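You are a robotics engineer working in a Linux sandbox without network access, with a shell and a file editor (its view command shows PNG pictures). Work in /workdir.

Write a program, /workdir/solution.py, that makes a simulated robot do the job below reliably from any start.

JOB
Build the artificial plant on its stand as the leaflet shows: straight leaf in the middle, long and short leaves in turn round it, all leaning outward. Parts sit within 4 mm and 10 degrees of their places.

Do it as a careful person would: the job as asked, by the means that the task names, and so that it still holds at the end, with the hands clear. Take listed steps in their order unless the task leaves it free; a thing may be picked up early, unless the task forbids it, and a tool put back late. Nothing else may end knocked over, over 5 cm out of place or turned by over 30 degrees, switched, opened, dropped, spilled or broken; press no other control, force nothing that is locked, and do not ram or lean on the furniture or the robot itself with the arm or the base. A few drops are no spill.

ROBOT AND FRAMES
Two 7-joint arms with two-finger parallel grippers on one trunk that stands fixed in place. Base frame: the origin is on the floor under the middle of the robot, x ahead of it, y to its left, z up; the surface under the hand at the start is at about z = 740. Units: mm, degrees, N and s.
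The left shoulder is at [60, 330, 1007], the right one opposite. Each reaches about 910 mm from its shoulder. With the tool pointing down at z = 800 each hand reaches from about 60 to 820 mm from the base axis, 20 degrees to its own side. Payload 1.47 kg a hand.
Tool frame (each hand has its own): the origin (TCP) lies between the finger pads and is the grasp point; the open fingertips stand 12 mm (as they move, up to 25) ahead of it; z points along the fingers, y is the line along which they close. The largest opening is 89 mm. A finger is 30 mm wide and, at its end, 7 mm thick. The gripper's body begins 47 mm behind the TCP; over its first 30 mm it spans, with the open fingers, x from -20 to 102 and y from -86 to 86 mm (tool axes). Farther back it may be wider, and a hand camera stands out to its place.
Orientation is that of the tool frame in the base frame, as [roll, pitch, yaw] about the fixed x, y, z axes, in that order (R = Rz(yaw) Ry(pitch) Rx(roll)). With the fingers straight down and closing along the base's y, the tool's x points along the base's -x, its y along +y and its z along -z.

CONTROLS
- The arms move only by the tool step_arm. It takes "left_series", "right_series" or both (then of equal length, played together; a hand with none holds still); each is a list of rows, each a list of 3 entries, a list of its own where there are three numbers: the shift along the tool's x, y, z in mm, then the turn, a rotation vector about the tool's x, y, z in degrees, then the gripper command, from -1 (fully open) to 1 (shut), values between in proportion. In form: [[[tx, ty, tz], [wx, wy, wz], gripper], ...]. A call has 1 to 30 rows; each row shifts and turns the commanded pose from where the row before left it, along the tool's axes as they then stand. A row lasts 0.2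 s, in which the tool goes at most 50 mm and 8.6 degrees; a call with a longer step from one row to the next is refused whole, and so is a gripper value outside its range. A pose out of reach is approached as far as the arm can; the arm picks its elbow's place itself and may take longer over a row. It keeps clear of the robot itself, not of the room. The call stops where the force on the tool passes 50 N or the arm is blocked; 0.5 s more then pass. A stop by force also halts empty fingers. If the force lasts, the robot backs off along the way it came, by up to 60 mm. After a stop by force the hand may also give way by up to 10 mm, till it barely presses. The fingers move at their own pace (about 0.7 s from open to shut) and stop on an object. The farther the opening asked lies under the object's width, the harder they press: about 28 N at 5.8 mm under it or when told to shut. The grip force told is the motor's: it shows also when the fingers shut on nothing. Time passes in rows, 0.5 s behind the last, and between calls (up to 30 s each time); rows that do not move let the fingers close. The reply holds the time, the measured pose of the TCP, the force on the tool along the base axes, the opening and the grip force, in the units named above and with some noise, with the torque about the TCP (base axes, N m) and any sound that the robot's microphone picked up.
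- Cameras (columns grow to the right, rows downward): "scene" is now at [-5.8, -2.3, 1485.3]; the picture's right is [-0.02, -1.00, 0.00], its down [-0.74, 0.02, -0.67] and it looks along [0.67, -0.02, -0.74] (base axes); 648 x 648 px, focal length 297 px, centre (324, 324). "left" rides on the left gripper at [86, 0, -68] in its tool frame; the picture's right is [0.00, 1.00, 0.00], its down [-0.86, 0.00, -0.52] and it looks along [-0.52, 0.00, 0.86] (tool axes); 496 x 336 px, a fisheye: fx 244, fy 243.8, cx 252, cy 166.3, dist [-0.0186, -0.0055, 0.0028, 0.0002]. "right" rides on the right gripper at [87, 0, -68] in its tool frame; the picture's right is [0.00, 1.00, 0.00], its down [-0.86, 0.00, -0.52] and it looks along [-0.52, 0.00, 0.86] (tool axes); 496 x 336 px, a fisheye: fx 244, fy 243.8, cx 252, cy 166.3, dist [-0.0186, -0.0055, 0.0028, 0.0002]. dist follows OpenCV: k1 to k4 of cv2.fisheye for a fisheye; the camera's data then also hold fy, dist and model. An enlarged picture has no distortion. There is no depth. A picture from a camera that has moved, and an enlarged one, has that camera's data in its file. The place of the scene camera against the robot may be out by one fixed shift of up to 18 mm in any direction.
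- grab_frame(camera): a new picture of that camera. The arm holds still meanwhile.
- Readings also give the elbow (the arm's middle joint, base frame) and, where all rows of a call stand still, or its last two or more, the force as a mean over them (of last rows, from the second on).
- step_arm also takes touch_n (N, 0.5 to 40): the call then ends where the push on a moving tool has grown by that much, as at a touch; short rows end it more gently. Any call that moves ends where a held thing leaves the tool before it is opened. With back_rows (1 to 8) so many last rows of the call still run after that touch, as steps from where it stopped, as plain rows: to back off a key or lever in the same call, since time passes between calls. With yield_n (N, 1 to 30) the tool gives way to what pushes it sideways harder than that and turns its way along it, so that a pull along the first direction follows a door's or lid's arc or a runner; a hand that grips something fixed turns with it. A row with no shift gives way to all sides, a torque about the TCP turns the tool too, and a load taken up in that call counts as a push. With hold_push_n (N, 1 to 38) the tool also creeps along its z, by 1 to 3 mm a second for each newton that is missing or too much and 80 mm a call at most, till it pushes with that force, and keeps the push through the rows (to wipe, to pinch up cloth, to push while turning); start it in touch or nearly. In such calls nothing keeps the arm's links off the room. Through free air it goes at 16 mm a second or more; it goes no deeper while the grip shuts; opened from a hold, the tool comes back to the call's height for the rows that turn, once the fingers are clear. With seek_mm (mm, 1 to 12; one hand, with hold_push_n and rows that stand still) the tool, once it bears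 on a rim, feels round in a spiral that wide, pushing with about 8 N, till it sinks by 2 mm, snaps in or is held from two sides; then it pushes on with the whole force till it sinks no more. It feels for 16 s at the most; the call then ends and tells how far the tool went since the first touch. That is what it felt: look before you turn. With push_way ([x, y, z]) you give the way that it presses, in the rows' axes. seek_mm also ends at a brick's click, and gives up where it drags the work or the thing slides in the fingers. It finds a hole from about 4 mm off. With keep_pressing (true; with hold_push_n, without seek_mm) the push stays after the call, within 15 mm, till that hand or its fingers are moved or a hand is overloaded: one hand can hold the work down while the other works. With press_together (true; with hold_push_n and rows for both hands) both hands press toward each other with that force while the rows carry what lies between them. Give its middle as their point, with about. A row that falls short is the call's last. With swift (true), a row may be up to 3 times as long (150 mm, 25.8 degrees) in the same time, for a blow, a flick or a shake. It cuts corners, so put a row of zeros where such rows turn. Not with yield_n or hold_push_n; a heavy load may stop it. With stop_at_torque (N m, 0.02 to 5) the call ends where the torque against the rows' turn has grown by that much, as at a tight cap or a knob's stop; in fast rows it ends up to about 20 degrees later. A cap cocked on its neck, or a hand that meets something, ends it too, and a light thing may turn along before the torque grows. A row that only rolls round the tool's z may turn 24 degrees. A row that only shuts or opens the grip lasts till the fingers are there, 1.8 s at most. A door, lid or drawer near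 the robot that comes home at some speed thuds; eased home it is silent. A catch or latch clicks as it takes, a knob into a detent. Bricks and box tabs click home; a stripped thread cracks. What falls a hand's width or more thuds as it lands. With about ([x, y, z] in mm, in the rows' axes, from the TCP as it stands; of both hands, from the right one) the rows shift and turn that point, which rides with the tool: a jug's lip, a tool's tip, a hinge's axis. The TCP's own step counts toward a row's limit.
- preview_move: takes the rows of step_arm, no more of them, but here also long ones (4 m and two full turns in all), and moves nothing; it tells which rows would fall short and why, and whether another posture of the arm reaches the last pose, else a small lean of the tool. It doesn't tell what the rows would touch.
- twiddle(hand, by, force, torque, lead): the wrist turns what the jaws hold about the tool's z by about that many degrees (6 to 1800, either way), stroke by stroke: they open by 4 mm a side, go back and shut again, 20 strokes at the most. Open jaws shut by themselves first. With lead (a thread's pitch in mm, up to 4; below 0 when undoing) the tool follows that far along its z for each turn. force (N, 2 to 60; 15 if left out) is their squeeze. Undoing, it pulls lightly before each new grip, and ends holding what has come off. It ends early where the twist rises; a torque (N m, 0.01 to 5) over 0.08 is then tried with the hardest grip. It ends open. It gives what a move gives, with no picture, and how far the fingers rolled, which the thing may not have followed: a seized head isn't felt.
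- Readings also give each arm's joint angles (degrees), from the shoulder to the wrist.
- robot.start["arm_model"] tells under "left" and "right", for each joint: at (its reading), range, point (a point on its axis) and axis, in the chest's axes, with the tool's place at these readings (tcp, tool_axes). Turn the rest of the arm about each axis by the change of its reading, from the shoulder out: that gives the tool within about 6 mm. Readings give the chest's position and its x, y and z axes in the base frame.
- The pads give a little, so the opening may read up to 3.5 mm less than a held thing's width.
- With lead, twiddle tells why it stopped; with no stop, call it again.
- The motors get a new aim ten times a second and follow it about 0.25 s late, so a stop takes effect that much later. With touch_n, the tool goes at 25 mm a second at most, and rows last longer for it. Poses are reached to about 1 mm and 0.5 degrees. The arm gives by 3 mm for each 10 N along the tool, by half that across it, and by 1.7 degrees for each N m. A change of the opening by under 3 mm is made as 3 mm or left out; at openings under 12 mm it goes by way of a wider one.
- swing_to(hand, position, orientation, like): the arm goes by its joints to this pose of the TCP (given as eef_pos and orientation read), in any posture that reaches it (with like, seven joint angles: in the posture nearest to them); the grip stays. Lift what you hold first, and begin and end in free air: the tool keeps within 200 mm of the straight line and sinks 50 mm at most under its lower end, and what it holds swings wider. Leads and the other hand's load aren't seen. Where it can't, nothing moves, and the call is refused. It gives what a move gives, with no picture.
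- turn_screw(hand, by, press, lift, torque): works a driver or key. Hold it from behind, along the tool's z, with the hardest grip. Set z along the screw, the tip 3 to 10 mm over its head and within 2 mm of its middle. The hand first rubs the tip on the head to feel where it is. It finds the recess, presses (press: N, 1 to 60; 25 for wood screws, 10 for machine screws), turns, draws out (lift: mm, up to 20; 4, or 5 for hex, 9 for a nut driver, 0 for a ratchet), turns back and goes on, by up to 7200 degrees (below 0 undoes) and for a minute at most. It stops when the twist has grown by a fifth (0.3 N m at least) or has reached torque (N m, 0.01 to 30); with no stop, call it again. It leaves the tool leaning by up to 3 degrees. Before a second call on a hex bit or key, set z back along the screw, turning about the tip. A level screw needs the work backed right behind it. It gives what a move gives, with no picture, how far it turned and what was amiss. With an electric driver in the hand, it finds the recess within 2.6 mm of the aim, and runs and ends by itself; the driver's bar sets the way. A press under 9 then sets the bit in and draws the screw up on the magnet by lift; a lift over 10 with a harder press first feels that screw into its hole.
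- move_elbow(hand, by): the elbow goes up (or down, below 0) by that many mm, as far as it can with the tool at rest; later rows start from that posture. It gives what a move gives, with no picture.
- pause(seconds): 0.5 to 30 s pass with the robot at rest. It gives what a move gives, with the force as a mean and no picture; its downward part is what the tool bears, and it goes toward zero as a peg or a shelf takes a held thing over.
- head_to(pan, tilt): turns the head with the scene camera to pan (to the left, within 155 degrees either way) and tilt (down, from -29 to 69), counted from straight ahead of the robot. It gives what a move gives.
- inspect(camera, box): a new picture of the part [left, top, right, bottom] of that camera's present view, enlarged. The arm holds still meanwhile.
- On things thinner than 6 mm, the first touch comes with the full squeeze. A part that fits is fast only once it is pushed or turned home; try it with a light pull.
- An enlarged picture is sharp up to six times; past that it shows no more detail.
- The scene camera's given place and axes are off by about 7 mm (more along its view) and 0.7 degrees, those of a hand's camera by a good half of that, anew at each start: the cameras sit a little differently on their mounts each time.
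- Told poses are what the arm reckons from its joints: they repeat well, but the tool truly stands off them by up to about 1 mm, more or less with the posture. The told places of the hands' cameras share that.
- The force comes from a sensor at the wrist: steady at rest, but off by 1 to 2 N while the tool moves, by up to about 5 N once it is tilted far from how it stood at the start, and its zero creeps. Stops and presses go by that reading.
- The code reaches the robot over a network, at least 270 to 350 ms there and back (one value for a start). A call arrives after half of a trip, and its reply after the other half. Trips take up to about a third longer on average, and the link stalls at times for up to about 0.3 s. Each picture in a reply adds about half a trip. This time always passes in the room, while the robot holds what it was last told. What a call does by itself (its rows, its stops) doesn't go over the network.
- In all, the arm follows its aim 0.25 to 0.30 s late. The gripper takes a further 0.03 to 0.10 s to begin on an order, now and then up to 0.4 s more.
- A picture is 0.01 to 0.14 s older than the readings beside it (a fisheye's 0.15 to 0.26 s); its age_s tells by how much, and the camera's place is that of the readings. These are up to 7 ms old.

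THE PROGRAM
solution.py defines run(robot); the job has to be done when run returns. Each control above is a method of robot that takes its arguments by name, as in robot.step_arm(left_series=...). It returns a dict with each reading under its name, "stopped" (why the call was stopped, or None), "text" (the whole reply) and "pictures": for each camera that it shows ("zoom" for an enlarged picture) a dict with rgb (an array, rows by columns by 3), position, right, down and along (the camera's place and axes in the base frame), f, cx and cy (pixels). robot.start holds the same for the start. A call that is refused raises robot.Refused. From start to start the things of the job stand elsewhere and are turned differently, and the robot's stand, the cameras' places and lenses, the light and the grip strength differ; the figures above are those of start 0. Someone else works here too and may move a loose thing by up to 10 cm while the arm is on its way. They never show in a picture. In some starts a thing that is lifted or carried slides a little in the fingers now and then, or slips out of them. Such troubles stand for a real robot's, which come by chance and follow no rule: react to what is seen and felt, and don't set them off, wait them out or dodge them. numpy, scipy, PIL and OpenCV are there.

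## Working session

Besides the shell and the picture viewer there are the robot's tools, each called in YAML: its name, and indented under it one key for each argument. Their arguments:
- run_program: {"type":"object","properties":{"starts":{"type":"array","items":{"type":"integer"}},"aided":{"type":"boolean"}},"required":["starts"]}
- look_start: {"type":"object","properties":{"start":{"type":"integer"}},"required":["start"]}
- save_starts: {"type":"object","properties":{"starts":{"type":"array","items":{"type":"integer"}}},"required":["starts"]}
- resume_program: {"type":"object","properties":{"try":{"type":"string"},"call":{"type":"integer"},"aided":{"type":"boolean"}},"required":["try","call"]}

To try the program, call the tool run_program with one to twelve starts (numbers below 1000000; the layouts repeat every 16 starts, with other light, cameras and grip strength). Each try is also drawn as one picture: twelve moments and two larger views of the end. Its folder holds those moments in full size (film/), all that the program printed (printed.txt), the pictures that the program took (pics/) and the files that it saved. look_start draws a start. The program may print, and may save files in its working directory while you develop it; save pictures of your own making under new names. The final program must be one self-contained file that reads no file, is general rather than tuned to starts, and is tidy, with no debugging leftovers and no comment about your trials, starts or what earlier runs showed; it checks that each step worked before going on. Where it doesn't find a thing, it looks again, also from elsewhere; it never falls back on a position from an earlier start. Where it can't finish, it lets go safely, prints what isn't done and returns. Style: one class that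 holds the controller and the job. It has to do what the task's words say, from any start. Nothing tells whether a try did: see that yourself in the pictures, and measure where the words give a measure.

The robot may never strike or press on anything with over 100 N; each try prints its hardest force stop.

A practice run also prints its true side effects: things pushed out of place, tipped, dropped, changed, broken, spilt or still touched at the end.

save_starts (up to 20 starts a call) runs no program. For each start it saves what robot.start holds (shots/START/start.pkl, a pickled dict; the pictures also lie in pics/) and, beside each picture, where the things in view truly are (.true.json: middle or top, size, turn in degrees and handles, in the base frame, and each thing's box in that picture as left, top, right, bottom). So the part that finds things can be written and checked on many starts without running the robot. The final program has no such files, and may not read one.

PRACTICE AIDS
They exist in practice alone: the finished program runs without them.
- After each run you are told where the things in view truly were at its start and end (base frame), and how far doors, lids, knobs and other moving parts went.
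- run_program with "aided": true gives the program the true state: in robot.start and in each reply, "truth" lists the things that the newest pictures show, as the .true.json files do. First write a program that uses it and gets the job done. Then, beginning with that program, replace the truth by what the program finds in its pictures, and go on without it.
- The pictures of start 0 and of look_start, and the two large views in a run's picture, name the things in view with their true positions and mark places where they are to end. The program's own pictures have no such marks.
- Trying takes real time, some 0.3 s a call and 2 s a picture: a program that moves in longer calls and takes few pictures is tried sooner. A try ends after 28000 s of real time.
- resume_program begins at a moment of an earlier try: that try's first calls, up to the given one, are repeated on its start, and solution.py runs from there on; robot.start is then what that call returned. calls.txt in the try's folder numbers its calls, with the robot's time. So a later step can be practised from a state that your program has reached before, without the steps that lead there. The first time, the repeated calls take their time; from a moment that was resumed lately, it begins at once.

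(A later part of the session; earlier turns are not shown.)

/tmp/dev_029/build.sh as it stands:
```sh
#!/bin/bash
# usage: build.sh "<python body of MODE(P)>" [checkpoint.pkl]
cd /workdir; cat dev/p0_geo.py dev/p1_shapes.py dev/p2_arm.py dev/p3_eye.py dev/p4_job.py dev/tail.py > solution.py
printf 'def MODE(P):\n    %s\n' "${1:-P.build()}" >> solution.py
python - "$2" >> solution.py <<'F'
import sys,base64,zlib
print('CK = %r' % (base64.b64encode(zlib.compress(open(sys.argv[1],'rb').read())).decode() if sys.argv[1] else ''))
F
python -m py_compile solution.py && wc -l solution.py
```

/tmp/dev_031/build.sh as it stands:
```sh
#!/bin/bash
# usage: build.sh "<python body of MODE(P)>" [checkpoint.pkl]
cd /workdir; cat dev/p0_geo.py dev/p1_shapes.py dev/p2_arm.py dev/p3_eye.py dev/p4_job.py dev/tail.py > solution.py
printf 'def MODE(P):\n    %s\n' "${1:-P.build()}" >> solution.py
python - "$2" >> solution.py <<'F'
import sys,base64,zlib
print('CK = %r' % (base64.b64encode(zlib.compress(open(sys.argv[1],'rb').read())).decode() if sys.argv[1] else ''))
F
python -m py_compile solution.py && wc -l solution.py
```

run_program:
  starts: [67,69,53,55,58,73,65,79]
  aided: true

```text
start 67: the program ran to its end; ended at 979 s after 409 calls; force stops 0; side effects: none; picture: runs/032_start67/film.png
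truly, at the start (base frame, mm): three-legged plant stand middle [514.0, 121.0, 774.0], turned -82.0 degrees; clay pot middle [562.0, 318.0, 789.0], turned 20.0 degrees; cement weight middle [650.0, 546.0, 766.0], turned 70.0 degrees; pebble disc middle [433.0, -81.0, 761.0], turned 167.0 degrees; long leaf middle [647.0, -133.0, 748.0], turned -26.0 degrees; short leaf middle [898.0, 415.0, 751.0], turned 49.0 degrees; long leaf middle [738.0, -222.0, 766.0], turned -88.0 degrees; short leaf middle [698.0, 296.0, 751.0], turned 16.0 degrees; long leaf middle [633.0, -384.0, 746.0], turned -9.0 degrees; short leaf middle [709.0, 74.0, 751.0], turned 132.0 degrees; straight leaf middle [554.0, -323.0, 745.0], turned 117.0 degrees; long leaf rack middle [740.0, -207.0, 754.0], turned -91.0 degrees; short leaf rack middle [755.0, 335.0, 754.0], turned -90.0 degrees
truly, at the end (base frame, mm): three-legged plant stand middle [339.0, 2.0, 774.0], turned -102.0 degrees; clay pot middle [351.0, -1.0, 830.0], turned 11.0 degrees; cement weight middle [351.0, -1.0, 813.0], turned -26.0 degrees; pebble disc middle [350.0, -1.0, 864.0], turned -162.0 degrees; long leaf middle [647.0, -133.0, 748.0], turned -26.0 degrees; short leaf middle [898.0, 415.0, 751.0], turned 49.0 degrees; long leaf middle [738.0, -222.0, 766.0], turned -88.0 degrees; short leaf middle [698.0, 296.0, 751.0], turned 16.0 degrees; long leaf middle [633.0, -384.0, 746.0], turned -9.0 degrees; short leaf middle [709.0, 74.0, 751.0], turned 132.0 degrees; straight leaf middle [554.0, -323.0, 745.0], turned 117.0 degrees; long leaf rack middle [740.0, -207.0, 754.0], turned -91.0 degrees
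                                                          ~~^~~
ZeroDivisionError: division by zero

start 69: the program ran to its end; ended at 726 s after 312 calls; force stops 0; side effects: none; picture: runs/032_start69/film.png
truly, at the start (base frame, mm): three-legged plant stand middle [542.0, 65.0, 774.0], turned -161.0 degrees; clay pot middle [620.0, 240.0, 789.0], turned -90.0 degrees; cement weight middle [641.0, 380.0, 766.0], turned 157.0 degrees; pebble disc middle [482.0, -145.0, 761.0], turned -115.0 degrees; long leaf middle [714.0, -71.0, 748.0], turned 75.0 degrees; short leaf middle [408.0, 308.0, 751.0], turned -40.0 degrees; long leaf middle [796.0, -286.0, 748.0], turned 153.0 degrees; short leaf middle [775.0, 221.0, 814.0], turned 91.0 degrees; long leaf middle [681.0, -396.0, 748.0], turned 144.0 degrees; short leaf middle [755.0, 130.0, 761.0], turned 37.0 degrees; straight leaf middle [528.0, -370.0, 745.0], turned 118.0 degrees
truly, at the end (base frame, mm): three-legged plant stand middle [341.0, 11.0, 774.0], turned -141.0 degrees; clay pot middle [348.0, 3.0, 830.0], turned 172.0 degrees; cement weight middle [348.0, 2.0, 813.0], turned 127.0 degrees; pebble disc middle [349.0, 2.0, 864.0], turned -141.0 degrees; long leaf middle [714.0, -71.0, 748.0], turned 75.0 degrees; short leaf middle [408.0, 308.0, 751.0], turned -40.0 degrees; long leaf middle [796.0, -286.0, 748.0], turned 153.0 degrees; short leaf middle [775.0, 221.0, 814.0], turned 91.0 degrees; long leaf middle [681.0, -396.0, 748.0], turned 144.0 degrees; short leaf middle [755.0, 130.0, 761.0], turned 37.0 degrees; straight leaf middle [528.0, -370.0, 745.0], turned 118.0 degrees
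                                                          ~~^~~
ZeroDivisionError: division by zero

start 53: the program ran to its end; ended at 595 s after 253 calls; force stops 0; side effects: none; picture: runs/032_start53/film.png
truly, at the start (base frame, mm): three-legged plant stand middle [542.0, 65.0, 774.0], turned -161.0 degrees; clay pot middle [620.0, 240.0, 789.0], turned -90.0 degrees; cement weight middle [641.0, 380.0, 766.0], turned 157.0 degrees; pebble disc middle [482.0, -145.0, 761.0], turned -115.0 degrees; long leaf middle [714.0, -71.0, 748.0], turned 75.0 degrees; short leaf middle [408.0, 308.0, 751.0], turned -40.0 degrees; long leaf middle [796.0, -286.0, 748.0], turned 153.0 degrees; short leaf middle [775.0, 221.0, 814.0], turned 91.0 degrees; long leaf middle [681.0, -396.0, 748.0], turned 144.0 degrees; short leaf middle [755.0, 130.0, 761.0], turned 37.0 degrees; straight leaf middle [528.0, -370.0, 745.0], turned 118.0 degrees; long leaf rack middle [663.0, -231.0, 754.0], turned -94.0 degrees
truly, at the end (base frame, mm): three-legged plant stand middle [344.0, 10.0, 774.0], turned -142.0 degrees; clay pot middle [352.0, 1.0, 830.0], turned 176.0 degrees; cement weight middle [352.0, 1.0, 813.0], turned 138.0 degrees; pebble disc middle [353.0, 0.0, 864.0], turned -83.0 degrees; long leaf middle [714.0, -71.0, 748.0], turned 75.0 degrees; short leaf middle [408.0, 308.0, 751.0], turned -40.0 degrees; long leaf middle [796.0, -286.0, 748.0], turned 153.0 degrees; short leaf middle [775.0, 221.0, 814.0], turned 91.0 degrees; long leaf middle [681.0, -396.0, 748.0], turned 144.0 degrees; short leaf middle [755.0, 130.0, 761.0], turned 37.0 degrees; straight leaf middle [528.0, -370.0, 745.0], turned 118.0 degrees
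                                                          ~~^~~
ZeroDivisionError: division by zero

start 55: the program ran to its end; ended at 646 s after 277 calls; force stops 0; side effects: none; picture: runs/032_start55/film.png
truly, at the start (base frame, mm): three-legged plant stand middle [709.0, 43.0, 774.0], turned 88.0 degrees; clay pot middle [488.0, 130.0, 789.0], turned -106.0 degrees; cement weight middle [541.0, 385.0, 766.0], turned -68.0 degrees; pebble disc middle [462.0, -66.0, 761.0], turned -77.0 degrees; long leaf middle [740.0, -188.0, 836.0], turned 90.0 degrees; short leaf middle [871.0, 377.0, 751.0], turned -178.0 degrees; long leaf middle [512.0, -275.0, 748.0], turned -26.0 degrees; short leaf middle [739.0, 201.0, 751.0], turned 148.0 degrees; long leaf middle [650.0, -382.0, 748.0], turned -173.0 degrees; short leaf middle [669.0, -211.0, 751.0], turned -15.0 degrees; straight leaf middle [758.0, -329.0, 770.0], turned 94.0 degrees; short leaf rack middle [701.0, 293.0, 754.0], turned -103.0 degrees; long leaf rack middle [725.0, -270.0, 754.0], turned -90.0 degrees; plant leaflet middle [919.0, 0.0, 873.0], turned -90.0 degrees
truly, at the end (base frame, mm): three-legged plant stand middle [361.0, 4.0, 774.0], turned 108.0 degrees; clay pot middle [349.0, 0.0, 830.0], turned -132.0 degrees; cement weight middle [349.0, 0.0, 813.0], turned -153.0 degrees; pebble disc middle [349.0, -1.0, 864.0], turned -72.0 degrees; long leaf middle [740.0, -188.0, 836.0], turned 90.0 degrees; short leaf middle [871.0, 377.0, 751.0], turned -178.0 degrees; long leaf middle [512.0, -275.0, 748.0], turned -26.0 degrees; short leaf middle [739.0, 201.0, 751.0], turned 148.0 degrees; long leaf middle [650.0, -382.0, 748.0], turned -173.0 degrees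; short leaf middle [669.0, -211.0, 751.0], turned -15.0 degrees; straight leaf middle [758.0, -329.0, 770.0], turned 94.0 degrees; short leaf rack middle [701.0, 293.0, 754.0], turned -103.0 degrees
                                                          ~~^~~
ZeroDivisionError: division by zero

start 58: the program ran to its end; ended at 709 s after 305 calls; force stops 0; side effects: none; picture: runs/032_start58/film.png
truly, at the start (base frame, mm): three-legged plant stand middle [647.0, 100.0, 774.0], turned -90.0 degrees; clay pot middle [626.0, 263.0, 789.0], turned -170.0 degrees; cement weight middle [558.0, 463.0, 766.0], turned -51.0 degrees; pebble disc middle [543.0, -73.0, 761.0], turned 29.0 degrees; long leaf middle [551.0, 82.0, 748.0], turned 62.0 degrees; short leaf middle [753.0, 465.0, 751.0], turned 83.0 degrees; long leaf middle [698.0, -55.0, 766.0], turned -99.0 degrees; short leaf middle [779.0, 362.0, 814.0], turned 94.0 degrees; long leaf middle [628.0, -212.0, 746.0], turned -5.0 degrees; short leaf middle [769.0, 87.0, 751.0], turned 158.0 degrees; straight leaf middle [720.0, -386.0, 745.0], turned 129.0 degrees; long leaf rack middle [708.0, -123.0, 754.0], turned -88.0 degrees
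truly, at the end (base frame, mm): three-legged plant stand middle [339.0, -6.0, 774.0], turned -69.0 degrees; clay pot middle [351.0, 0.0, 830.0], turned 155.0 degrees; cement weight middle [351.0, -1.0, 813.0], turned -175.0 degrees; pebble disc middle [351.0, -1.0, 864.0], turned -9.0 degrees; long leaf middle [551.0, 82.0, 748.0], turned 62.0 degrees; short leaf middle [753.0, 465.0, 751.0], turned 83.0 degrees; long leaf middle [698.0, -55.0, 766.0], turned -99.0 degrees; short leaf middle [779.0, 362.0, 814.0], turned 94.0 degrees; long leaf middle [628.0, -212.0, 746.0], turned -5.0 degrees; short leaf middle [769.0, 87.0, 751.0], turned 158.0 degrees; straight leaf middle [720.0, -386.0, 745.0], turned 129.0 degrees
Looking again: the weight has moved.
                                                          ~~^~~
ZeroDivisionError: division by zero

start 73: the program ran to its end; ended at 593 s after 255 calls; force stops 0; side effects: none; picture: runs/032_start73/film.png
truly, at the start (base frame, mm): three-legged plant stand middle [528.0, 74.0, 774.0], turned 13.0 degrees; clay pot middle [544.0, 321.0, 789.0], turned -159.0 degrees; cement weight middle [590.0, 522.0, 766.0], turned -179.0 degrees; pebble disc middle [536.0, -115.0, 761.0], turned 2.0 degrees; long leaf middle [676.0, 77.0, 748.0], turned 164.0 degrees; short leaf middle [740.0, 523.0, 751.0], turned -74.0 degrees; long leaf middle [788.0, -126.0, 748.0], turned -11.0 degrees; short leaf middle [773.0, 335.0, 814.0], turned 90.0 degrees; long leaf middle [634.0, -266.0, 748.0], turned -144.0 degrees; short leaf middle [761.0, 123.0, 751.0], turned -47.0 degrees; straight leaf middle [654.0, -339.0, 745.0], turned -121.0 degrees; long leaf rack middle [725.0, -170.0, 754.0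], turned -90.0 degrees
truly, at the end (base frame, mm): three-legged plant stand middle [358.0, -9.0, 774.0], turned 33.0 degrees; clay pot middle [351.0, 3.0, 830.0], turned -158.0 degrees; cement weight middle [352.0, 3.0, 813.0], turned 170.0 degrees; pebble disc middle [351.0, 3.0, 864.0], turned 33.0 degrees; long leaf middle [676.0, 77.0, 748.0], turned 164.0 degrees; short leaf middle [740.0, 523.0, 751.0], turned -74.0 degrees; long leaf middle [788.0, -126.0, 748.0], turned -11.0 degrees; short leaf middle [773.0, 335.0, 814.0], turned 90.0 degrees; long leaf middle [634.0, -266.0, 748.0], turned -144.0 degrees; short leaf middle [761.0, 123.0, 751.0], turned -47.0 degrees; straight leaf middle [654.0, -339.0, 745.0], turned -121.0 degrees; long leaf rack middle [725.0, -170.0, 754.0], turned -90.0 degrees; plant leaflet middle [919.0, 100.0, 873.0], turned -90.0 degrees; short leaf rack middle [755.0, 335.0, 754.0], turned -90.0 degrees
                                                          ~~^~~
ZeroDivisionError: division by zero

start 65: the program ran to its end; ended at 725 s after 315 calls; force stops 0; side effects: none; picture: runs/032_start65/film.png
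truly, at the start (base frame, mm): three-legged plant stand middle [647.0, 0.0, 774.0], turned -90.0 degrees; clay pot middle [494.0, 178.0, 789.0], turned -73.0 degrees; cement weight middle [424.0, 344.0, 766.0], turned 175.0 degrees; pebble disc middle [526.0, -216.0, 761.0], turned 160.0 degrees; long leaf middle [726.0, -113.0, 748.0], turned 81.0 degrees; short leaf middle [671.0, 345.0, 751.0], turned -34.0 degrees; long leaf middle [596.0, -226.0, 760.0], turned -60.0 degrees; short leaf middle [811.0, 281.0, 751.0], turned 172.0 degrees; long leaf middle [494.0, -324.0, 746.0], turned -113.0 degrees; short leaf middle [778.0, 85.0, 751.0], turned -166.0 degrees; straight leaf middle [743.0, -429.0, 745.0], turned -89.0 degrees; long leaf rack middle [725.0, -270.0, 754.0], turned -90.0 degrees
truly, at the end (base frame, mm): three-legged plant stand middle [338.0, 5.0, 774.0], turned -110.0 degrees; clay pot middle [350.0, 1.0, 830.0], turned -78.0 degrees; cement weight middle [349.0, 0.0, 813.0], turned 66.0 degrees; pebble disc middle [350.0, 2.0, 864.0], turned -170.0 degrees; long leaf middle [726.0, -113.0, 748.0], turned 81.0 degrees; short leaf middle [671.0, 345.0, 751.0], turned -34.0 degrees; long leaf middle [505.0, -502.0, 746.0], turned -135.0 degrees; short leaf middle [811.0, 281.0, 751.0], turned 172.0 degrees; long leaf middle [494.0, -324.0, 746.0], turned -113.0 degrees; short leaf middle [778.0, 85.0, 751.0], turned -166.0 degrees; straight leaf middle [743.0, -429.0, 745.0], turned -89.0 degrees; long leaf rack middle [725.0, -270.0, 754.0], turned -90.0 degrees; short leaf rack middle [757.0, 261.0, 754.0], turned -99.0 degrees
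                                                          ~~^~~
ZeroDivisionError: division by zero

start 79: the program ran to its end; ended at 724 s after 297 calls; force stops 0; side effects: none; picture: runs/032_start79/film.png
truly, at the start (base frame, mm): three-legged plant stand middle [517.0, 102.0, 774.0], turned 145.0 degrees; clay pot middle [528.0, 357.0, 789.0], turned -94.0 degrees; cement weight middle [585.0, 563.0, 766.0], turned -91.0 degrees; pebble disc middle [472.0, -95.0, 761.0], turned 61.0 degrees; long leaf middle [670.0, -100.0, 748.0], turned 176.0 degrees; short leaf middle [659.0, 391.0, 751.0], turned -20.0 degrees; long leaf middle [772.0, -161.0, 836.0], turned 92.0 degrees; short leaf middle [697.0, 378.0, 751.0], turned -7.0 degrees; long leaf middle [811.0, -250.0, 762.0], turned 91.0 degrees; short leaf middle [735.0, 197.0, 751.0], turned 76.0 degrees; straight leaf middle [622.0, -311.0, 745.0], turned -9.0 degrees
truly, at the end (base frame, mm): three-legged plant stand middle [360.0, 26.0, 774.0], turned 125.0 degrees; clay pot middle [350.0, 19.0, 830.0], turned -124.0 degrees; cement weight middle [350.0, 18.0, 813.0], turned 164.0 degrees; pebble disc middle [351.0, 18.0, 864.0], turned 65.0 degrees; long leaf middle [670.0, -100.0, 748.0], turned 176.0 degrees; short leaf middle [659.0, 391.0, 751.0], turned -20.0 degrees; long leaf middle [772.0, -161.0, 836.0], turned 92.0 degrees; short leaf middle [697.0, 378.0, 751.0], turned -7.0 degrees; long leaf middle [811.0, -250.0, 762.0], turned 91.0 degrees; short leaf middle [735.0, 197.0, 751.0], turned 76.0 degrees; straight leaf middle [622.0, -311.0, 745.0], turned -9.0 degrees
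                                                          ~~^~~
ZeroDivisionError: division by zero
```

```bash
cd /workdir; for s in 67 69 53 55 58 73 65 79; do echo "--- $s"; dev/lg 032_start$s | awk '/^truth/{t=$0} /SPOILED|contact in|TROUBLE/{print} /^pot offset/{print $0 "  <- " t} /^above/{printf "%s | ", $0} /^grasp pot/{printf "POT | "}' | cut -c1-330; done; echo; dev/lg 032_start67 all | awk '/^pot offset/{f=1} f' | grep -v "step r\|shot\|swin\|^refit\|^calib" | cut -c1-150 | head -60
```

```text
--- 67
SPOILED
above [ 0.1 0.3 -0.2] | above [ 0.7 0.3 -0.2] | POT | above [ 0.2 -0.3 0.5] | above [ 0. -0. 2.8] | above [ 0.3 -0.3 0.5] | pot offset 3.56 [ 0.8 -3.5]  <- truth 275 stand [351. -0.6] pot [352. -4.] weight [352. -4.] disc [352. -4.]
pot offset 2.58 [ 0.2 -2.6]  <- truth 328 stand [351. -0.6] pot [351. -3.] weight [351. -3.] disc [351. -2.]
pot offset 0.78 [-0.3 -0.7]  <- truth 376 stand [351. -0.6] pot [351. -1.] weight [351. -1.] disc [350. -1.]
--- 69
SPOILED
above [-0.2 0.8 0. ] | POT | above [ 0.1 0.1 -0.7] | above [-0.1 -0.6 0.7] | above [ 0.7 0. -1.2] | pot offset 2.90 [-2.3 1.8]  <- truth 227 stand [348.7 1.4] pot [347. 3.] weight [347. 2.] disc [348. 3.]
pot offset 2.29 [-1.7 1.5]  <- truth 275 stand [348.7 1.4] pot [348. 3.] weight [348. 2.] disc [349. 2.]
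--- 53
above [0.3 0.7 0.3] | POT | above [0.2 0.1 1.7] | above [ 0.6 -0.2 2.2] | above [ 0.6 -0.3 0.3] | pot offset 0.57 [-0.2 0.5]  <- truth 219 stand [351.6 0.3] pot [352. 1.] weight [352. 1.] disc [353. 0.]
--- 55
above [0.5 0.4 0.1] | above [0.1 0.4 0.4] | POT | above [-0.3 -0.4 1.4] | above [-0.5 -0.1 2.5] | above [ 0.3 -0.4 0.8] | pot offset 0.93 [-0.8 0.4]  <- truth 238 stand [349.3 0.2] pot [349. 0.] weight [349. 0.] disc [349. -1.]
--- 58
above [ 0.2 -0.9 0. ] | POT | above [-0.2 -0.1 1.3] | TROUBLE the weight has moved @ 152
above [-0.1 0.2 2.4] | above [ 0.6 -0.1 0.9] | pot offset 1.27 [-0.6 1.1]  <- truth 269 stand [350.5 -1.6] pot [351. 0.] weight [351. -1.] disc [351. -1.]
--- 73
above [0.7 0.7 0.1] | POT | above [0.3 0.1 1.2] | above [ 0.1 -0.3 1.9] | above [-0.1 -0.7 -0.1] | pot offset 1.55 [-0.4 1.5]  <- truth 218 stand [351.3 1.3] pot [351. 3.] weight [352. 3.] disc [351. 3.]
--- 65
SPOILED
above [-0.1 0.5 -0.1] | POT | above [ 0.2 -0.2 1. ] | above [-0.3 -0.1 2.7] | above [ 1. -0.1 6.9] | above [0.3 0.6 0. ] | pot offset 3.75 [ 1.8 -3.3]  <- truth 227 stand [349.6 0.8] pot [352. -2.] weight [351. -2.] disc [352. -2.]
pot offset 1.18 [-1.1 -0.4]  <- truth 278 stand [349.6 0.8] pot [350. 1.] weight [349. 0.] disc [350. 2.]
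--- 79
SPOILED
above [-0.1 0.1 0. ] | POT | above [ 0.2 -0.7 1.1] | above [ 0.3 -0.2 2. ] | above [ 0.3 -0.2 0.3] | pot offset 3.08 [-2.4 1.9]  <- truth 207 stand [349.9 18.9] pot [348. 20.] weight [348. 20.] disc [348. 20.]
pot offset 0.54 [0.5 0.1]  <- truth 259 stand [349.9 18.9] pot [350. 19.] weight [350. 18.] disc [351. 18.]

pot offset 3.56 [ 0.8 -3.5]
grasp disc left 0.32 top 38 [ 0. -0. -1.] [ 48.8 -4.1 0. 123.5 -0. 60.6 6.6]
 #320 step l 1 [ 330. 500. 1150.] [-30 -28 -1 113 0 95 -32] w 37.6 F [0.5 0.1 0. ] 
 #321 step l 28 [353.2 -5.2 958.2] [ 4 -6 44 123 5 61 3] w 37.6 F [ 0.5 -0.1 -0.2] off 2.43 0.21 
 #324 step l 7 T [351.7 -4.8 931.4] [ 46 -2 4 126 0 57 6] w 37.6 F [0.4 0.3 0. ] off 0.43 0.36 
 #325 step l 15 T [351.1 -4.7 896.9] [ 45 0 4 129 0 51 7] w 37.6 F [0.6 0.1 0. ] off 1.16 0.36 
truth 326 stand [351. -0.6] pot [352. -4.] weight [352. -4.] disc [351. -4.]
 #326 step l 1 [351.3 -4.5 897.1] [ 45 0 4 129 0 51 7] w 19.2 F [1. 1.1 0. ] 
truth 327 stand [351. -0.6] pot [351. -3.] weight [351. -3.] disc [350. -2.]
 #327 step l 9 T [350.3 -2.2 898. ] [ 45 0 4 130 0 51 7] w 19.2 F [ 2.3 -1.8 -0.3] off 1.88 0.22 
truth 328 stand [351. -0.6] pot [351. -3.] weight [351. -3.] disc [351. -2.]
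 #328 step l 1 [349.3 -1.4 898.1] [ 45 0 4 130 -1 51 7] w 34.8 F [ 0.4 -0.1 -0.2] 
 #329 step l 5 [348.3 -1.7 959.2] [ 45 -5 4 124 0 61 7] w 34.8 F [ 0.5 0.1 -0.1] off 1.38 0.10 
== advance [disc] @ 329
 #330 step l 26 [ 328.9 498.6 1153.1] [ 14 -35 -29 112 -16 98 -13] w 34.8 F [ 0.4 -0.1 -0.3] off 3.57 0.30 
 #337 step l 28 [ 398.5 33.1 1003.9] [ 11 1 20 110 21 79 -112] w 34.8 F [0.2 0.2 1. ] off 1.21 0.24 
 #339 step l 9 [417.5 65.3 969.7] [ 6 10 13 110 34 85 -60] w 34.8 F [-0.6 0.2 2. ] off 0.79 0.22 
 #341 step l 9 [357.8 3.6 976.4] [ 32 17 22 94 -10 96 -15] w 34.8 F [0. 0.8 0.1] off 1.02 0.19 
 #342 step l 8 [301.1 -91. 998. ] [ 54 24 25 86 -34 102 13] w 34.8 F [ 0.9 0.6 -1.2] off 0.70 0.16 
 #344 step l 22 [ 294.5 -2.7 1010.4] [ 45 -22 17 135 -15 57 137] w 34.8 F [ 0.8 -0.4 -1.1] off 0.75 0.25 
 #346 step l 29 [ 329.5 499.5 1150.7] [ 34 -43 -38 111 -26 103 -2] w 34.8 F [ 0.7 -0.6 -0.2] off 0.99 0.14 
pot offset 2.58 [ 0.2 -2.6]
grasp disc left 0.33 top 38 [ 0. -0. -1.] [ 48.8 -4.5 0. 123.9 0. 60.6 -7.8]
 #368 step l 1 [ 330.1 500. 1150.1] [-30 -28 -1 113 -1 95 -32] w 37.6 F [ 0.8 -0.1 -0.2] 
 #369 step l 28 [352.1 -2.7 955. ] [ 6 -6 42 124 4 61 -11] w 37.6 F [ 0.6 0. -0.4] off 1.68 0.33 
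 #372 step l 7 T [350.7 -2.9 930.7] [ 42 -3 7 126 0 56 -8] w 37.6 F [0.3 0.5 0.1] off 0.38 0.07 
 #373 step l 14 T [350.7 -2.9 895.3] [ 42 0 7 130 0 50 -8] w 37.6 F [0.4 0.4 0.2] off 0.76 0.07 
truth 374 stand [351. -0.6] pot [351. -3.] weight [351. -3.] disc [350. -3.]
 #374 step l 1 [350.8 -2.9 895.6] [ 42 0 7 130 0 50 -8] w 19.2 F [0.8 0. 0.3] 
truth 375 stand [351. -0.6] pot [351. -1.] weight [351. -1.] disc [350. 0.]
 #375 step l 6 T [350.7 0.1 895.8] [ 42 -1 7 130 0 50 -8] w 19.2 F [ 0.3 -2.7 0. ] off 0.24 0.20 
truth 376 stand [351. -0.6] pot [351. -1.] weight [351. -1.] disc [350. -1.]
 #376 step l 1 [350.7 0.3 895.9] [ 42 -1 7 130 0 50 -8] w 34.8 F [ 0.6 0. -0.1] 
 #377 step l 5 [350.6 0.8 955.6] [ 41 -5 7 125 1 60 -9] w 34.8 F [ 0.5 0.2 -0.1] off 0.35 0.00 
== advance [disc] @ 377
 #378 step l 8 [ 392.6 17.4 1070.9] [ 35 -5 3 106 10 79 14] w 34.8 F [ 0.5 -0.3 0.1] off 0.74 0.12 
 #380 step l 14 [ 275.9 -70.9 1091.8] [ 50 -5 21 103 -19 83 -11] w 34.8 F [ 0.9 0. -1.2] off 0.41 0.15 
 #382 step l 20 [ 418.6 1.9 1009.5] [ 25 20 12 85 12 96 -126] w 34.8 F [-0.4 0.3 1.3] off 0.29 0.12 
 #384 step l 12 [ 377.5 -73.8 1003.1] [ 54 36 2 60 -8 113 -54] w 34.8 F [0.2 0.5 0.1] off 0.70 0.27 
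 #386 step l 30 [ 373.1 60.7 1005.9] [ 42 -16 -14 130 26 64 72] w 34.8 F [ 0.2 -0.2 0.9] 
 #387 step l 2 [ 373.1 69.8 1002.4] [ 41 -18 -14 134 27 62 78] w 34.8 F [ 0.1 -0.3 0.5] off 0.19 0.19 
 #389 step l 13 [255.9 -2.1 977.7] [ 46 -27 29 147 -33 50 118] w 34.8 F [ 1.3 -0.6 -1.9] off 0.84 0.32 
 #391 step l 26 [ 329.9 500. 1150.4] [ 29 -40 -36 112 -23 102 -6] w 34.8 F [ 0.6 0. -0.3] off 0.41 0.22 
pot offset 0.78 [-0.3 -0.7]
Traceback (most recent call last):
 File "solution.py", line 1839, in run
 MODE(P)
 ~~~~^^^
 File "solution.py", line 1848, in MODE
 P.build()
 ~~~~~~~^^
 File "solution.py", line 1738, in build
 self.advance(kind)
 ~~~~~~~~~~~~^^^^^^
 File "solution.py", line 1845, in <lambda>
 a = P.advance; P.advance = lambda k: a(k) if k in TARGETS else 1 / 0
 ~~^~~
ZeroDivisionError: division by zero
real 595.28 cpu 67.44 sim 978.10 calls 409
```

```bash
cd /workdir; export OMP_NUM_THREADS=1 OPENBLAS_NUM_THREADS=1; echo "P.build()" > /tmp/mode.txt; dev/build.sh; tail -3 solution.py; python dev/final.py /tmp/final_try.py; rm -rf /tmp/dev_033; cp -r dev /tmp/dev_033
```

```text
1846 solution.py
def MODE(P):
    P.build()
CK = ''
unused cost in strokes
1738 lines, longest 120
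```

run_program:
  starts: [80,81,83,84,85,86,87,88,89,90,91,92]

```text
start 80: the program ran to its end; ended at 2140 s after 867 calls; force stops 0; side effects: none; picture: runs/033_start80/film.png
truly, at the start (base frame, mm): three-legged plant stand middle [705.0, -63.0, 774.0], turned -90.0 degrees; clay pot middle [679.0, 103.0, 789.0], turned 15.0 degrees; cement weight middle [525.0, 340.0, 766.0], turned -4.0 degrees; pebble disc middle [537.0, -178.0, 761.0], turned 92.0 degrees; long leaf middle [713.0, -238.0, 748.0], turned -25.0 degrees; short leaf middle [664.0, 306.0, 751.0], turned 99.0 degrees; long leaf middle [681.0, -372.0, 746.0], turned -32.0 degrees; short leaf middle [919.0, 213.0, 751.0], turned 178.0 degrees; long leaf middle [759.0, -462.0, 748.0], turned -108.0 degrees; short leaf middle [487.0, 29.0, 751.0], turned 87.0 degrees; straight leaf middle [900.0, -493.0, 745.0], turned -32.0 degrees
truly, at the end (base frame, mm): three-legged plant stand middle [344.0, 3.0, 774.0], turned -110.0 degrees; clay pot middle [356.0, 0.0, 830.0], turned -67.0 degrees; cement weight middle [357.0, -1.0, 813.0], turned -83.0 degrees; pebble disc middle [356.0, 0.0, 864.0], turned 130.0 degrees; long leaf middle [398.0, 36.0, 936.0], turned 130.0 degrees; short leaf middle [346.0, 58.0, 914.0], turned -170.0 degrees; long leaf middle [304.0, 20.0, 936.0], turned -111.0 degrees; short leaf middle [410.0, -20.0, 914.0], turned 70.0 degrees; long leaf middle [365.0, -54.0, 936.0], turned 10.0 degrees; short leaf middle [312.0, -36.0, 914.0], turned -50.0 degrees; straight leaf middle [356.0, 0.0, 967.0], turned 129.0 degrees
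Looking again: the pot has moved.
Looking again: the short leaf 2 slipped out.
The plant is built.

start 81: the program ran to its end; ended at 1918 s after 867 calls; force stops 0; side effects: none; picture: runs/033_start81/film.png
truly, at the start (base frame, mm): three-legged plant stand middle [647.0, 0.0, 774.0], turned -90.0 degrees; clay pot middle [494.0, 178.0, 789.0], turned -73.0 degrees; cement weight middle [424.0, 344.0, 766.0], turned 175.0 degrees; pebble disc middle [526.0, -216.0, 761.0], turned 160.0 degrees; long leaf middle [726.0, -113.0, 748.0], turned 81.0 degrees; short leaf middle [671.0, 345.0, 751.0], turned -34.0 degrees; long leaf middle [596.0, -226.0, 760.0], turned -60.0 degrees; short leaf middle [811.0, 281.0, 751.0], turned 172.0 degrees; long leaf middle [494.0, -324.0, 746.0], turned -113.0 degrees; short leaf middle [778.0, 85.0, 751.0], turned -166.0 degrees; straight leaf middle [743.0, -429.0, 745.0], turned -89.0 degrees
truly, at the end (base frame, mm): three-legged plant stand middle [338.0, -6.0, 774.0], turned -70.0 degrees; clay pot middle [351.0, -2.0, 830.0], turned -54.0 degrees; cement weight middle [351.0, -2.0, 813.0], turned 164.0 degrees; pebble disc middle [351.0, -1.0, 864.0], turned 177.0 degrees; long leaf middle [301.0, -26.0, 936.0], turned -63.0 degrees; short leaf middle [347.0, -59.0, 914.0], turned -3.0 degrees; long leaf middle [353.0, 53.0, 936.0], turned 177.0 degrees; short leaf middle [403.0, 25.0, 914.0], turned 117.0 degrees; long leaf middle [395.0, -30.0, 936.0], turned 57.0 degrees; short leaf middle [303.0, 31.0, 914.0], turned -123.0 degrees; straight leaf middle [351.0, -1.0, 967.0], turned 176.0 degrees
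Looking again: the long leaf 2 was not brought to its place.
Looking again: the short leaf 1 was not brought to the other hand.
Looking again: the short leaf 2 slipped out.
The plant is built.

start 83: the program ran to its end; ended at 2098 s after 908 calls; force stops 0; side effects: none; picture: runs/033_start83/film.png
truly, at the start (base frame, mm): three-legged plant stand middle [514.0, 121.0, 774.0], turned -82.0 degrees; clay pot middle [562.0, 318.0, 789.0], turned 20.0 degrees; cement weight middle [650.0, 546.0, 766.0], turned 70.0 degrees; pebble disc middle [433.0, -81.0, 761.0], turned 167.0 degrees; long leaf middle [647.0, -133.0, 748.0], turned -26.0 degrees; short leaf middle [898.0, 415.0, 751.0], turned 49.0 degrees; long leaf middle [738.0, -222.0, 766.0], turned -88.0 degrees; short leaf middle [698.0, 296.0, 751.0], turned 16.0 degrees; long leaf middle [633.0, -384.0, 746.0], turned -9.0 degrees; short leaf middle [709.0, 74.0, 751.0], turned 132.0 degrees; straight leaf middle [554.0, -323.0, 745.0], turned 117.0 degrees; long leaf rack middle [740.0, -207.0, 754.0], turned -91.0 degrees
truly, at the end (base frame, mm): three-legged plant stand middle [337.0, 3.0, 774.0], turned -101.0 degrees; clay pot middle [350.0, 0.0, 830.0], turned 5.0 degrees; cement weight middle [350.0, 0.0, 813.0], turned 24.0 degrees; pebble disc middle [350.0, 0.0, 864.0], turned -162.0 degrees; long leaf middle [296.0, 11.0, 936.0], turned -102.0 degrees; short leaf middle [312.0, -43.0, 914.0], turned -42.0 degrees; long leaf middle [387.0, 41.0, 936.0], turned 138.0 degrees; short leaf middle [407.0, -12.0, 914.0], turned 78.0 degrees; long leaf middle [367.0, -53.0, 936.0], turned 18.0 degrees; short leaf middle [332.0, 55.0, 914.0], turned -162.0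 degrees; straight leaf middle [351.0, 0.0, 967.0], turned -102.0 degrees
Looking again: the fingers missed the short leaf 2.
Looking again: the fingers missed the short leaf 1.
The plant is built.

start 84: the program ran to its end; ended at 1735 s after 755 calls; force stops 0; side effects: none; picture: runs/033_start84/film.png
truly, at the start (base frame, mm): three-legged plant stand middle [700.0, 99.0, 774.0], turned -96.0 degrees; clay pot middle [542.0, 300.0, 789.0], turned 11.0 degrees; cement weight middle [533.0, 520.0, 766.0], turned -146.0 degrees; pebble disc middle [466.0, -163.0, 761.0], turned -19.0 degrees; long leaf middle [603.0, -38.0, 748.0], turned -119.0 degrees; short leaf middle [679.0, 543.0, 751.0], turned -103.0 degrees; long leaf middle [803.0, -144.0, 746.0], turned -165.0 degrees; short leaf middle [690.0, 384.0, 751.0], turned 157.0 degrees; long leaf middle [720.0, -352.0, 748.0], turned -48.0 degrees; short leaf middle [757.0, 154.0, 746.0], turned 44.0 degrees; straight leaf middle [585.0, -315.0, 745.0], turned 6.0 degrees; long leaf rack middle [725.0, -170.0, 754.0], turned -90.0 degrees
truly, at the end (base frame, mm): three-legged plant stand middle [339.0, -4.0, 774.0], turned -76.0 degrees; clay pot middle [352.0, 0.0, 830.0], turned 21.0 degrees; cement weight middle [352.0, 0.0, 813.0], turned 67.0 degrees; pebble disc middle [353.0, -1.0, 864.0], turned -17.0 degrees; long leaf middle [368.0, 52.0, 936.0], turned 163.0 degrees; short leaf middle [312.0, 41.0, 914.0], turned -136.0 degrees; long leaf middle [391.0, -41.0, 936.0], turned 43.0 degrees; short leaf middle [337.0, -55.0, 914.0], turned -17.0 degrees; long leaf middle [299.0, -14.0, 936.0], turned -77.0 degrees; short leaf middle [409.0, 13.0, 914.0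], turned 104.0 degrees; straight leaf middle [353.0, -1.0, 967.0], turned 44.0 degrees
Looking again: the weight is not where it was thought to be.
The plant is built.

start 85: the program ran to its end; ended at 1665 s after 679 calls; force stops 0; side effects: none; picture: runs/033_start85/film.png
truly, at the start (base frame, mm): three-legged plant stand middle [542.0, 65.0, 774.0], turned -161.0 degrees; clay pot middle [620.0, 240.0, 789.0], turned -90.0 degrees; cement weight middle [641.0, 380.0, 766.0], turned 157.0 degrees; pebble disc middle [482.0, -145.0, 761.0], turned -115.0 degrees; long leaf middle [714.0, -71.0, 748.0], turned 75.0 degrees; short leaf middle [408.0, 308.0, 751.0], turned -40.0 degrees; long leaf middle [796.0, -286.0, 748.0], turned 153.0 degrees; short leaf middle [775.0, 221.0, 814.0], turned 91.0 degrees; long leaf middle [681.0, -396.0, 748.0], turned 144.0 degrees; short leaf middle [755.0, 130.0, 761.0], turned 37.0 degrees; straight leaf middle [528.0, -370.0, 745.0], turned 118.0 degrees; long leaf rack middle [663.0, -231.0, 754.0], turned -94.0 degrees
truly, at the end (base frame, mm): three-legged plant stand middle [343.0, 11.0, 774.0], turned -142.0 degrees; clay pot middle [351.0, -1.0, 830.0], turned -179.0 degrees; cement weight middle [352.0, -1.0, 813.0], turned 143.0 degrees; pebble disc middle [352.0, -1.0, 864.0], turned -142.0 degrees; long leaf middle [318.0, 43.0, 936.0], turned -142.0 degrees; short leaf middle [389.0, -46.0, 914.0], turned 38.0 degrees; long leaf middle [407.0, 8.0, 936.0], turned 98.0 degrees; short leaf middle [294.0, -9.0, 914.0], turned -82.0 degrees; long leaf middle [332.0, -52.0, 936.0], turned -22.0 degrees; short leaf middle [374.0, 54.0, 914.0], turned 158.0 degrees; straight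 leaf middle [352.0, 0.0, 967.0], turned -22.0 degrees
The plant is built.

start 86: the program ran to its end; ended at 1889 s after 797 calls; force stops 0; side effects: none; picture: runs/033_start86/film.png
truly, at the start (base frame, mm): three-legged plant stand middle [650.0, -103.0, 774.0], turned -92.0 degrees; clay pot middle [574.0, 53.0, 789.0], turned 4.0 degrees; cement weight middle [576.0, 230.0, 766.0], turned -50.0 degrees; pebble disc middle [465.0, -228.0, 761.0], turned 48.0 degrees; long leaf middle [646.0, -209.0, 746.0], turned -140.0 degrees; short leaf middle [749.0, 255.0, 751.0], turned 72.0 degrees; long leaf middle [717.0, -391.0, 836.0], turned 85.0 degrees; short leaf middle [699.0, 118.0, 751.0], turned -17.0 degrees; long leaf middle [522.0, -401.0, 746.0], turned -56.0 degrees; short leaf middle [744.0, -49.0, 745.0], turned -11.0 degrees; straight leaf middle [571.0, -461.0, 745.0], turned 151.0 degrees; short leaf rack middle [755.0, 135.0, 754.0], turned -90.0 degrees
truly, at the end (base frame, mm): three-legged plant stand middle [339.0, 4.0, 774.0], turned -112.0 degrees; clay pot middle [350.0, -1.0, 830.0], turned -46.0 degrees; cement weight middle [351.0, -1.0, 813.0], turned -49.0 degrees; pebble disc middle [350.0, -1.0, 864.0], turned 7.0 degrees; long leaf middle [394.0, 33.0, 936.0], turned 128.0 degrees; short leaf middle [306.0, -35.0, 914.0], turned -52.0 degrees; long leaf middle [357.0, -56.0, 936.0], turned 7.0 degrees; short leaf middle [343.0, 55.0, 914.0], turned -173.0 degrees; long leaf middle [302.0, 18.0, 936.0], turned -113.0 degrees; short leaf middle [404.0, -24.0, 914.0], turned 67.0 degrees; straight leaf middle [350.0, -2.0, 967.0], turned -113.0 degrees
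Looking again: the stand slipped out.
Looking again: the fingers met something on their way to the short leaf 3.
The plant is built.

start 87: the program ran to its end; ended at 2108 s after 869 calls; force stops 0; side effects: none; picture: runs/033_start87/film.png
truly, at the start (base frame, mm): three-legged plant stand middle [709.0, 43.0, 774.0], turned 88.0 degrees; clay pot middle [488.0, 130.0, 789.0], turned -106.0 degrees; cement weight middle [541.0, 385.0, 766.0], turned -68.0 degrees; pebble disc middle [462.0, -66.0, 761.0], turned -77.0 degrees; long leaf middle [740.0, -188.0, 836.0], turned 90.0 degrees; short leaf middle [871.0, 377.0, 751.0], turned -178.0 degrees; long leaf middle [512.0, -275.0, 748.0], turned -26.0 degrees; short leaf middle [739.0, 201.0, 751.0], turned 148.0 degrees; long leaf middle [650.0, -382.0, 748.0], turned -173.0 degrees; short leaf middle [669.0, -211.0, 751.0], turned -15.0 degrees; straight leaf middle [758.0, -329.0, 770.0], turned 94.0 degrees; long leaf rack middle [725.0, -270.0, 754.0], turned -90.0 degrees; short leaf rack middle [701.0, 293.0, 754.0], turned -103.0 degrees
truly, at the end (base frame, mm): three-legged plant stand middle [362.0, 3.0, 774.0], turned 108.0 degrees; clay pot middle [350.0, -3.0, 830.0], turned -118.0 degrees; cement weight middle [350.0, -3.0, 813.0], turned -127.0 degrees; pebble disc middle [349.0, -2.0, 864.0], turned -12.0 degrees; long leaf middle [401.0, 16.0, 936.0], turned 109.0 degrees; short leaf middle [393.0, -41.0, 914.0], turned 48.0 degrees; long leaf middle [308.0, 34.0, 936.0], turned -132.0 degrees; short leaf middle [361.0, 55.0, 914.0], turned 168.0 degrees; long leaf middle [338.0, -56.0, 936.0], turned -12.0 degrees; short leaf middle [295.0, -21.0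, 914.0], turned -72.0 degrees; straight leaf middle [349.0, -2.0, 967.0], turned -12.0 degrees
Looking again: the stand slipped out.
Looking again: the long leaf 3 slipped out.
The plant is built.

start 88: the program ran to its end; ended at 1780 s after 737 calls; force stops 0; side effects: none; picture: runs/033_start88/film.png
truly, at the start (base frame, mm): three-legged plant stand middle [645.0, -29.0, 774.0], turned -7.0 degrees; clay pot middle [624.0, 144.0, 789.0], turned 83.0 degrees; cement weight middle [468.0, 283.0, 766.0], turned -26.0 degrees; pebble disc middle [541.0, -188.0, 761.0], turned -1.0 degrees; long leaf middle [709.0, -147.0, 748.0], turned -119.0 degrees; short leaf middle [706.0, 420.0, 751.0], turned -138.0 degrees; long leaf middle [657.0, -205.0, 748.0], turned 48.0 degrees; short leaf middle [716.0, 188.0, 796.0], turned -66.0 degrees; long leaf middle [676.0, -501.0, 748.0], turned 74.0 degrees; short leaf middle [819.0, -9.0, 751.0], turned 139.0 degrees; straight leaf middle [870.0, -419.0, 745.0], turned 126.0 degrees; long leaf rack middle [768.0, -321.0, 754.0], turned -94.0 degrees
truly, at the end (base frame, mm): three-legged plant stand middle [359.0, -13.0, 774.0], turned 14.0 degrees; clay pot middle [356.0, -1.0, 830.0], turned 14.0 degrees; cement weight middle [355.0, -1.0, 813.0], turned -122.0 degrees; pebble disc middle [355.0, -1.0, 864.0], turned 14.0 degrees; long leaf middle [393.0, 35.0, 936.0], turned 134.0 degrees; short leaf middle [341.0, 56.0, 914.0], turned -166.0 degrees; long leaf middle [367.0, -55.0, 936.0], turned 14.0 degrees; short leaf middle [411.0, -18.0, 914.0], turned 74.0 degrees; long leaf middle [302.0, 14.0, 936.0], turned -106.0 degrees; short leaf middle [313.0, -41.0, 914.0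], turned -46.0 degrees; straight leaf middle [355.0, -1.0, 967.0], turned 14.0 degrees
The plant is built.

start 89: the program ran to its end; ended at 2273 s after 971 calls; force stops 0; side effects: none; picture: runs/033_start89/film.png
truly, at the start (base frame, mm): three-legged plant stand middle [528.0, 74.0, 774.0], turned 13.0 degrees; clay pot middle [544.0, 321.0, 789.0], turned -159.0 degrees; cement weight middle [590.0, 522.0, 766.0], turned -179.0 degrees; pebble disc middle [536.0, -115.0, 761.0], turned 2.0 degrees; long leaf middle [676.0, 77.0, 748.0], turned 164.0 degrees; short leaf middle [740.0, 523.0, 751.0], turned -74.0 degrees; long leaf middle [788.0, -126.0, 748.0], turned -11.0 degrees; short leaf middle [773.0, 335.0, 814.0], turned 90.0 degrees; long leaf middle [634.0, -266.0, 748.0], turned -144.0 degrees; short leaf middle [761.0, 123.0, 751.0], turned -47.0 degrees; straight leaf middle [654.0, -339.0, 745.0], turned -121.0 degrees; long leaf rack middle [725.0, -170.0, 754.0], turned -90.0 degrees
truly, at the end (base frame, mm): three-legged plant stand middle [357.0, -11.0, 774.0], turned 33.0 degrees; clay pot middle [350.0, 0.0, 830.0], turned -158.0 degrees; cement weight middle [350.0, 0.0, 813.0], turned 73.0 degrees; pebble disc middle [350.0, -1.0, 864.0], turned 34.0 degrees; long leaf middle [374.0, 49.0, 936.0], turned 154.0 degrees; short leaf middle [317.0, 47.0, 914.0], turned -146.0 degrees; long leaf middle [294.0, -4.0, 936.0], turned -86.0 degrees; short leaf middle [324.0, -53.0, 914.0], turned -26.0 degrees; long leaf middle [380.0, -47.0, 936.0], turned 34.0 degrees; short leaf middle [408.0, 3.0, 914.0], turned 94.0 degrees; straight leaf middle [349.0, -1.0, 967.0], turned 154.0 degrees
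Looking again: the views of the disc disagree.
Looking again: the views of the disc disagree.
The plant is built.

start 90: the program ran to its end; ended at 1591 s after 669 calls; force stops 0; side effects: none; picture: runs/033_start90/film.png
truly, at the start (base frame, mm): three-legged plant stand middle [647.0, 100.0, 774.0], turned -90.0 degrees; clay pot middle [626.0, 263.0, 789.0], turned -170.0 degrees; cement weight middle [558.0, 463.0, 766.0], turned -51.0 degrees; pebble disc middle [543.0, -73.0, 761.0], turned 29.0 degrees; long leaf middle [551.0, 82.0, 748.0], turned 62.0 degrees; short leaf middle [753.0, 465.0, 751.0], turned 83.0 degrees; long leaf middle [698.0, -55.0, 766.0], turned -99.0 degrees; short leaf middle [779.0, 362.0, 814.0], turned 94.0 degrees; long leaf middle [628.0, -212.0, 746.0], turned -5.0 degrees; short leaf middle [769.0, 87.0, 751.0], turned 158.0 degrees; straight leaf middle [720.0, -386.0, 745.0], turned 129.0 degrees; long leaf rack middle [708.0, -123.0, 754.0], turned -88.0 degrees
truly, at the end (base frame, mm): three-legged plant stand middle [339.0, -5.0, 774.0], turned -70.0 degrees; clay pot middle [350.0, -1.0, 830.0], turned 153.0 degrees; cement weight middle [350.0, -1.0, 813.0], turned -62.0 degrees; pebble disc middle [350.0, 0.0, 864.0], turned 50.0 degrees; long leaf middle [298.0, -20.0, 936.0], turned -70.0 degrees; short leaf middle [404.0, 20.0, 914.0], turned 110.0 degrees; long leaf middle [359.0, 51.0, 936.0], turned 170.0 degrees; short leaf middle [340.0, -58.0, 914.0], turned -10.0 degrees; long leaf middle [390.0, -34.0, 936.0], turned 50.0 degrees; short leaf middle [305.0, 37.0, 914.0], turned -130.0 degrees; straight leaf middle [349.0, 0.0, 967.0], turned 170.0 degrees
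The plant is built.

start 91: the program ran to its end; ended at 1814 s after 752 calls; force stops 0; side effects: none; picture: runs/033_start91/film.png
truly, at the start (base frame, mm): three-legged plant stand middle [647.0, 0.0, 774.0], turned -90.0 degrees; clay pot middle [561.0, 162.0, 789.0], turned 1.0 degrees; cement weight middle [474.0, 309.0, 766.0], turned 130.0 degrees; pebble disc middle [444.0, -78.0, 761.0], turned 77.0 degrees; long leaf middle [778.0, -152.0, 748.0], turned 17.0 degrees; short leaf middle [797.0, 361.0, 751.0], turned 87.0 degrees; long leaf middle [598.0, -226.0, 748.0], turned -8.0 degrees; short leaf middle [777.0, 244.0, 814.0], turned 99.0 degrees; long leaf middle [740.0, -298.0, 836.0], turned 90.0 degrees; short leaf middle [706.0, 204.0, 751.0], turned 3.0 degrees; straight leaf middle [578.0, -372.0, 745.0], turned -59.0 degrees; short leaf rack middle [760.0, 242.0, 754.0], turned -81.0 degrees; long leaf rack middle [725.0, -270.0, 754.0], turned -90.0 degrees
truly, at the end (base frame, mm): three-legged plant stand middle [339.0, 6.0, 774.0], turned -110.0 degrees; clay pot middle [351.0, 2.0, 830.0], turned -21.0 degrees; cement weight middle [351.0, 1.0, 813.0], turned 53.0 degrees; pebble disc middle [351.0, 2.0, 864.0], turned 70.0 degrees; long leaf middle [361.0, -53.0, 936.0], turned 10.0 degrees; short leaf middle [406.0, -19.0, 914.0], turned 69.0 degrees; long leaf middle [299.0, 20.0, 936.0], turned -110.0 degrees; short leaf middle [309.0, -34.0, 914.0], turned -50.0 degrees; long leaf middle [394.0, 37.0, 936.0], turned 130.0 degrees; short leaf middle [341.0, 58.0, 914.0], turned -170.0 degrees; straight leaf middle [351.0, 2.0, 967.0], turned 130.0 degrees
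The plant is built.

start 92: the program ran to its end; ended at 1654 s after 709 calls; force stops 0; side effects: none; picture: runs/033_start92/film.png
truly, at the start (base frame, mm): three-legged plant stand middle [615.0, 10.0, 774.0], turned 38.0 degrees; clay pot middle [620.0, 190.0, 789.0], turned -90.0 degrees; cement weight middle [750.0, 436.0, 766.0], turned -111.0 degrees; pebble disc middle [445.0, -195.0, 761.0], turned 149.0 degrees; long leaf middle [651.0, -161.0, 748.0], turned -53.0 degrees; short leaf middle [582.0, 334.0, 751.0], turned -147.0 degrees; long leaf middle [672.0, -221.0, 749.0], turned 0.0 degrees; short leaf middle [855.0, 217.0, 814.0], turned 94.0 degrees; long leaf middle [614.0, -329.0, 748.0], turned 154.0 degrees; short leaf middle [859.0, 162.0, 814.0], turned 94.0 degrees; straight leaf middle [725.0, -353.0, 849.0], turned -90.0 degrees
truly, at the end (base frame, mm): three-legged plant stand middle [348.0, -10.0, 774.0], turned 18.0 degrees; clay pot middle [343.0, 3.0, 830.0], turned -149.0 degrees; cement weight middle [342.0, 3.0, 813.0], turned 141.0 degrees; pebble disc middle [342.0, 3.0, 864.0], turned 140.0 degrees; long leaf middle [288.0, 12.0, 936.0], turned -100.0 degrees; short leaf middle [322.0, 58.0, 914.0], turned -160.0 degrees; long leaf middle [378.0, 45.0, 936.0], turned 140.0 degrees; short leaf middle [306.0, -40.0, 914.0], turned -40.0 degrees; long leaf middle [361.0, -49.0, 936.0], turned 20.0 degrees; short leaf middle [400.0, -7.0, 914.0], turned 80.0 degrees; straight leaf middle [342.0, 3.0, 967.0], turned -100.0 degrees
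The plant is built.
```

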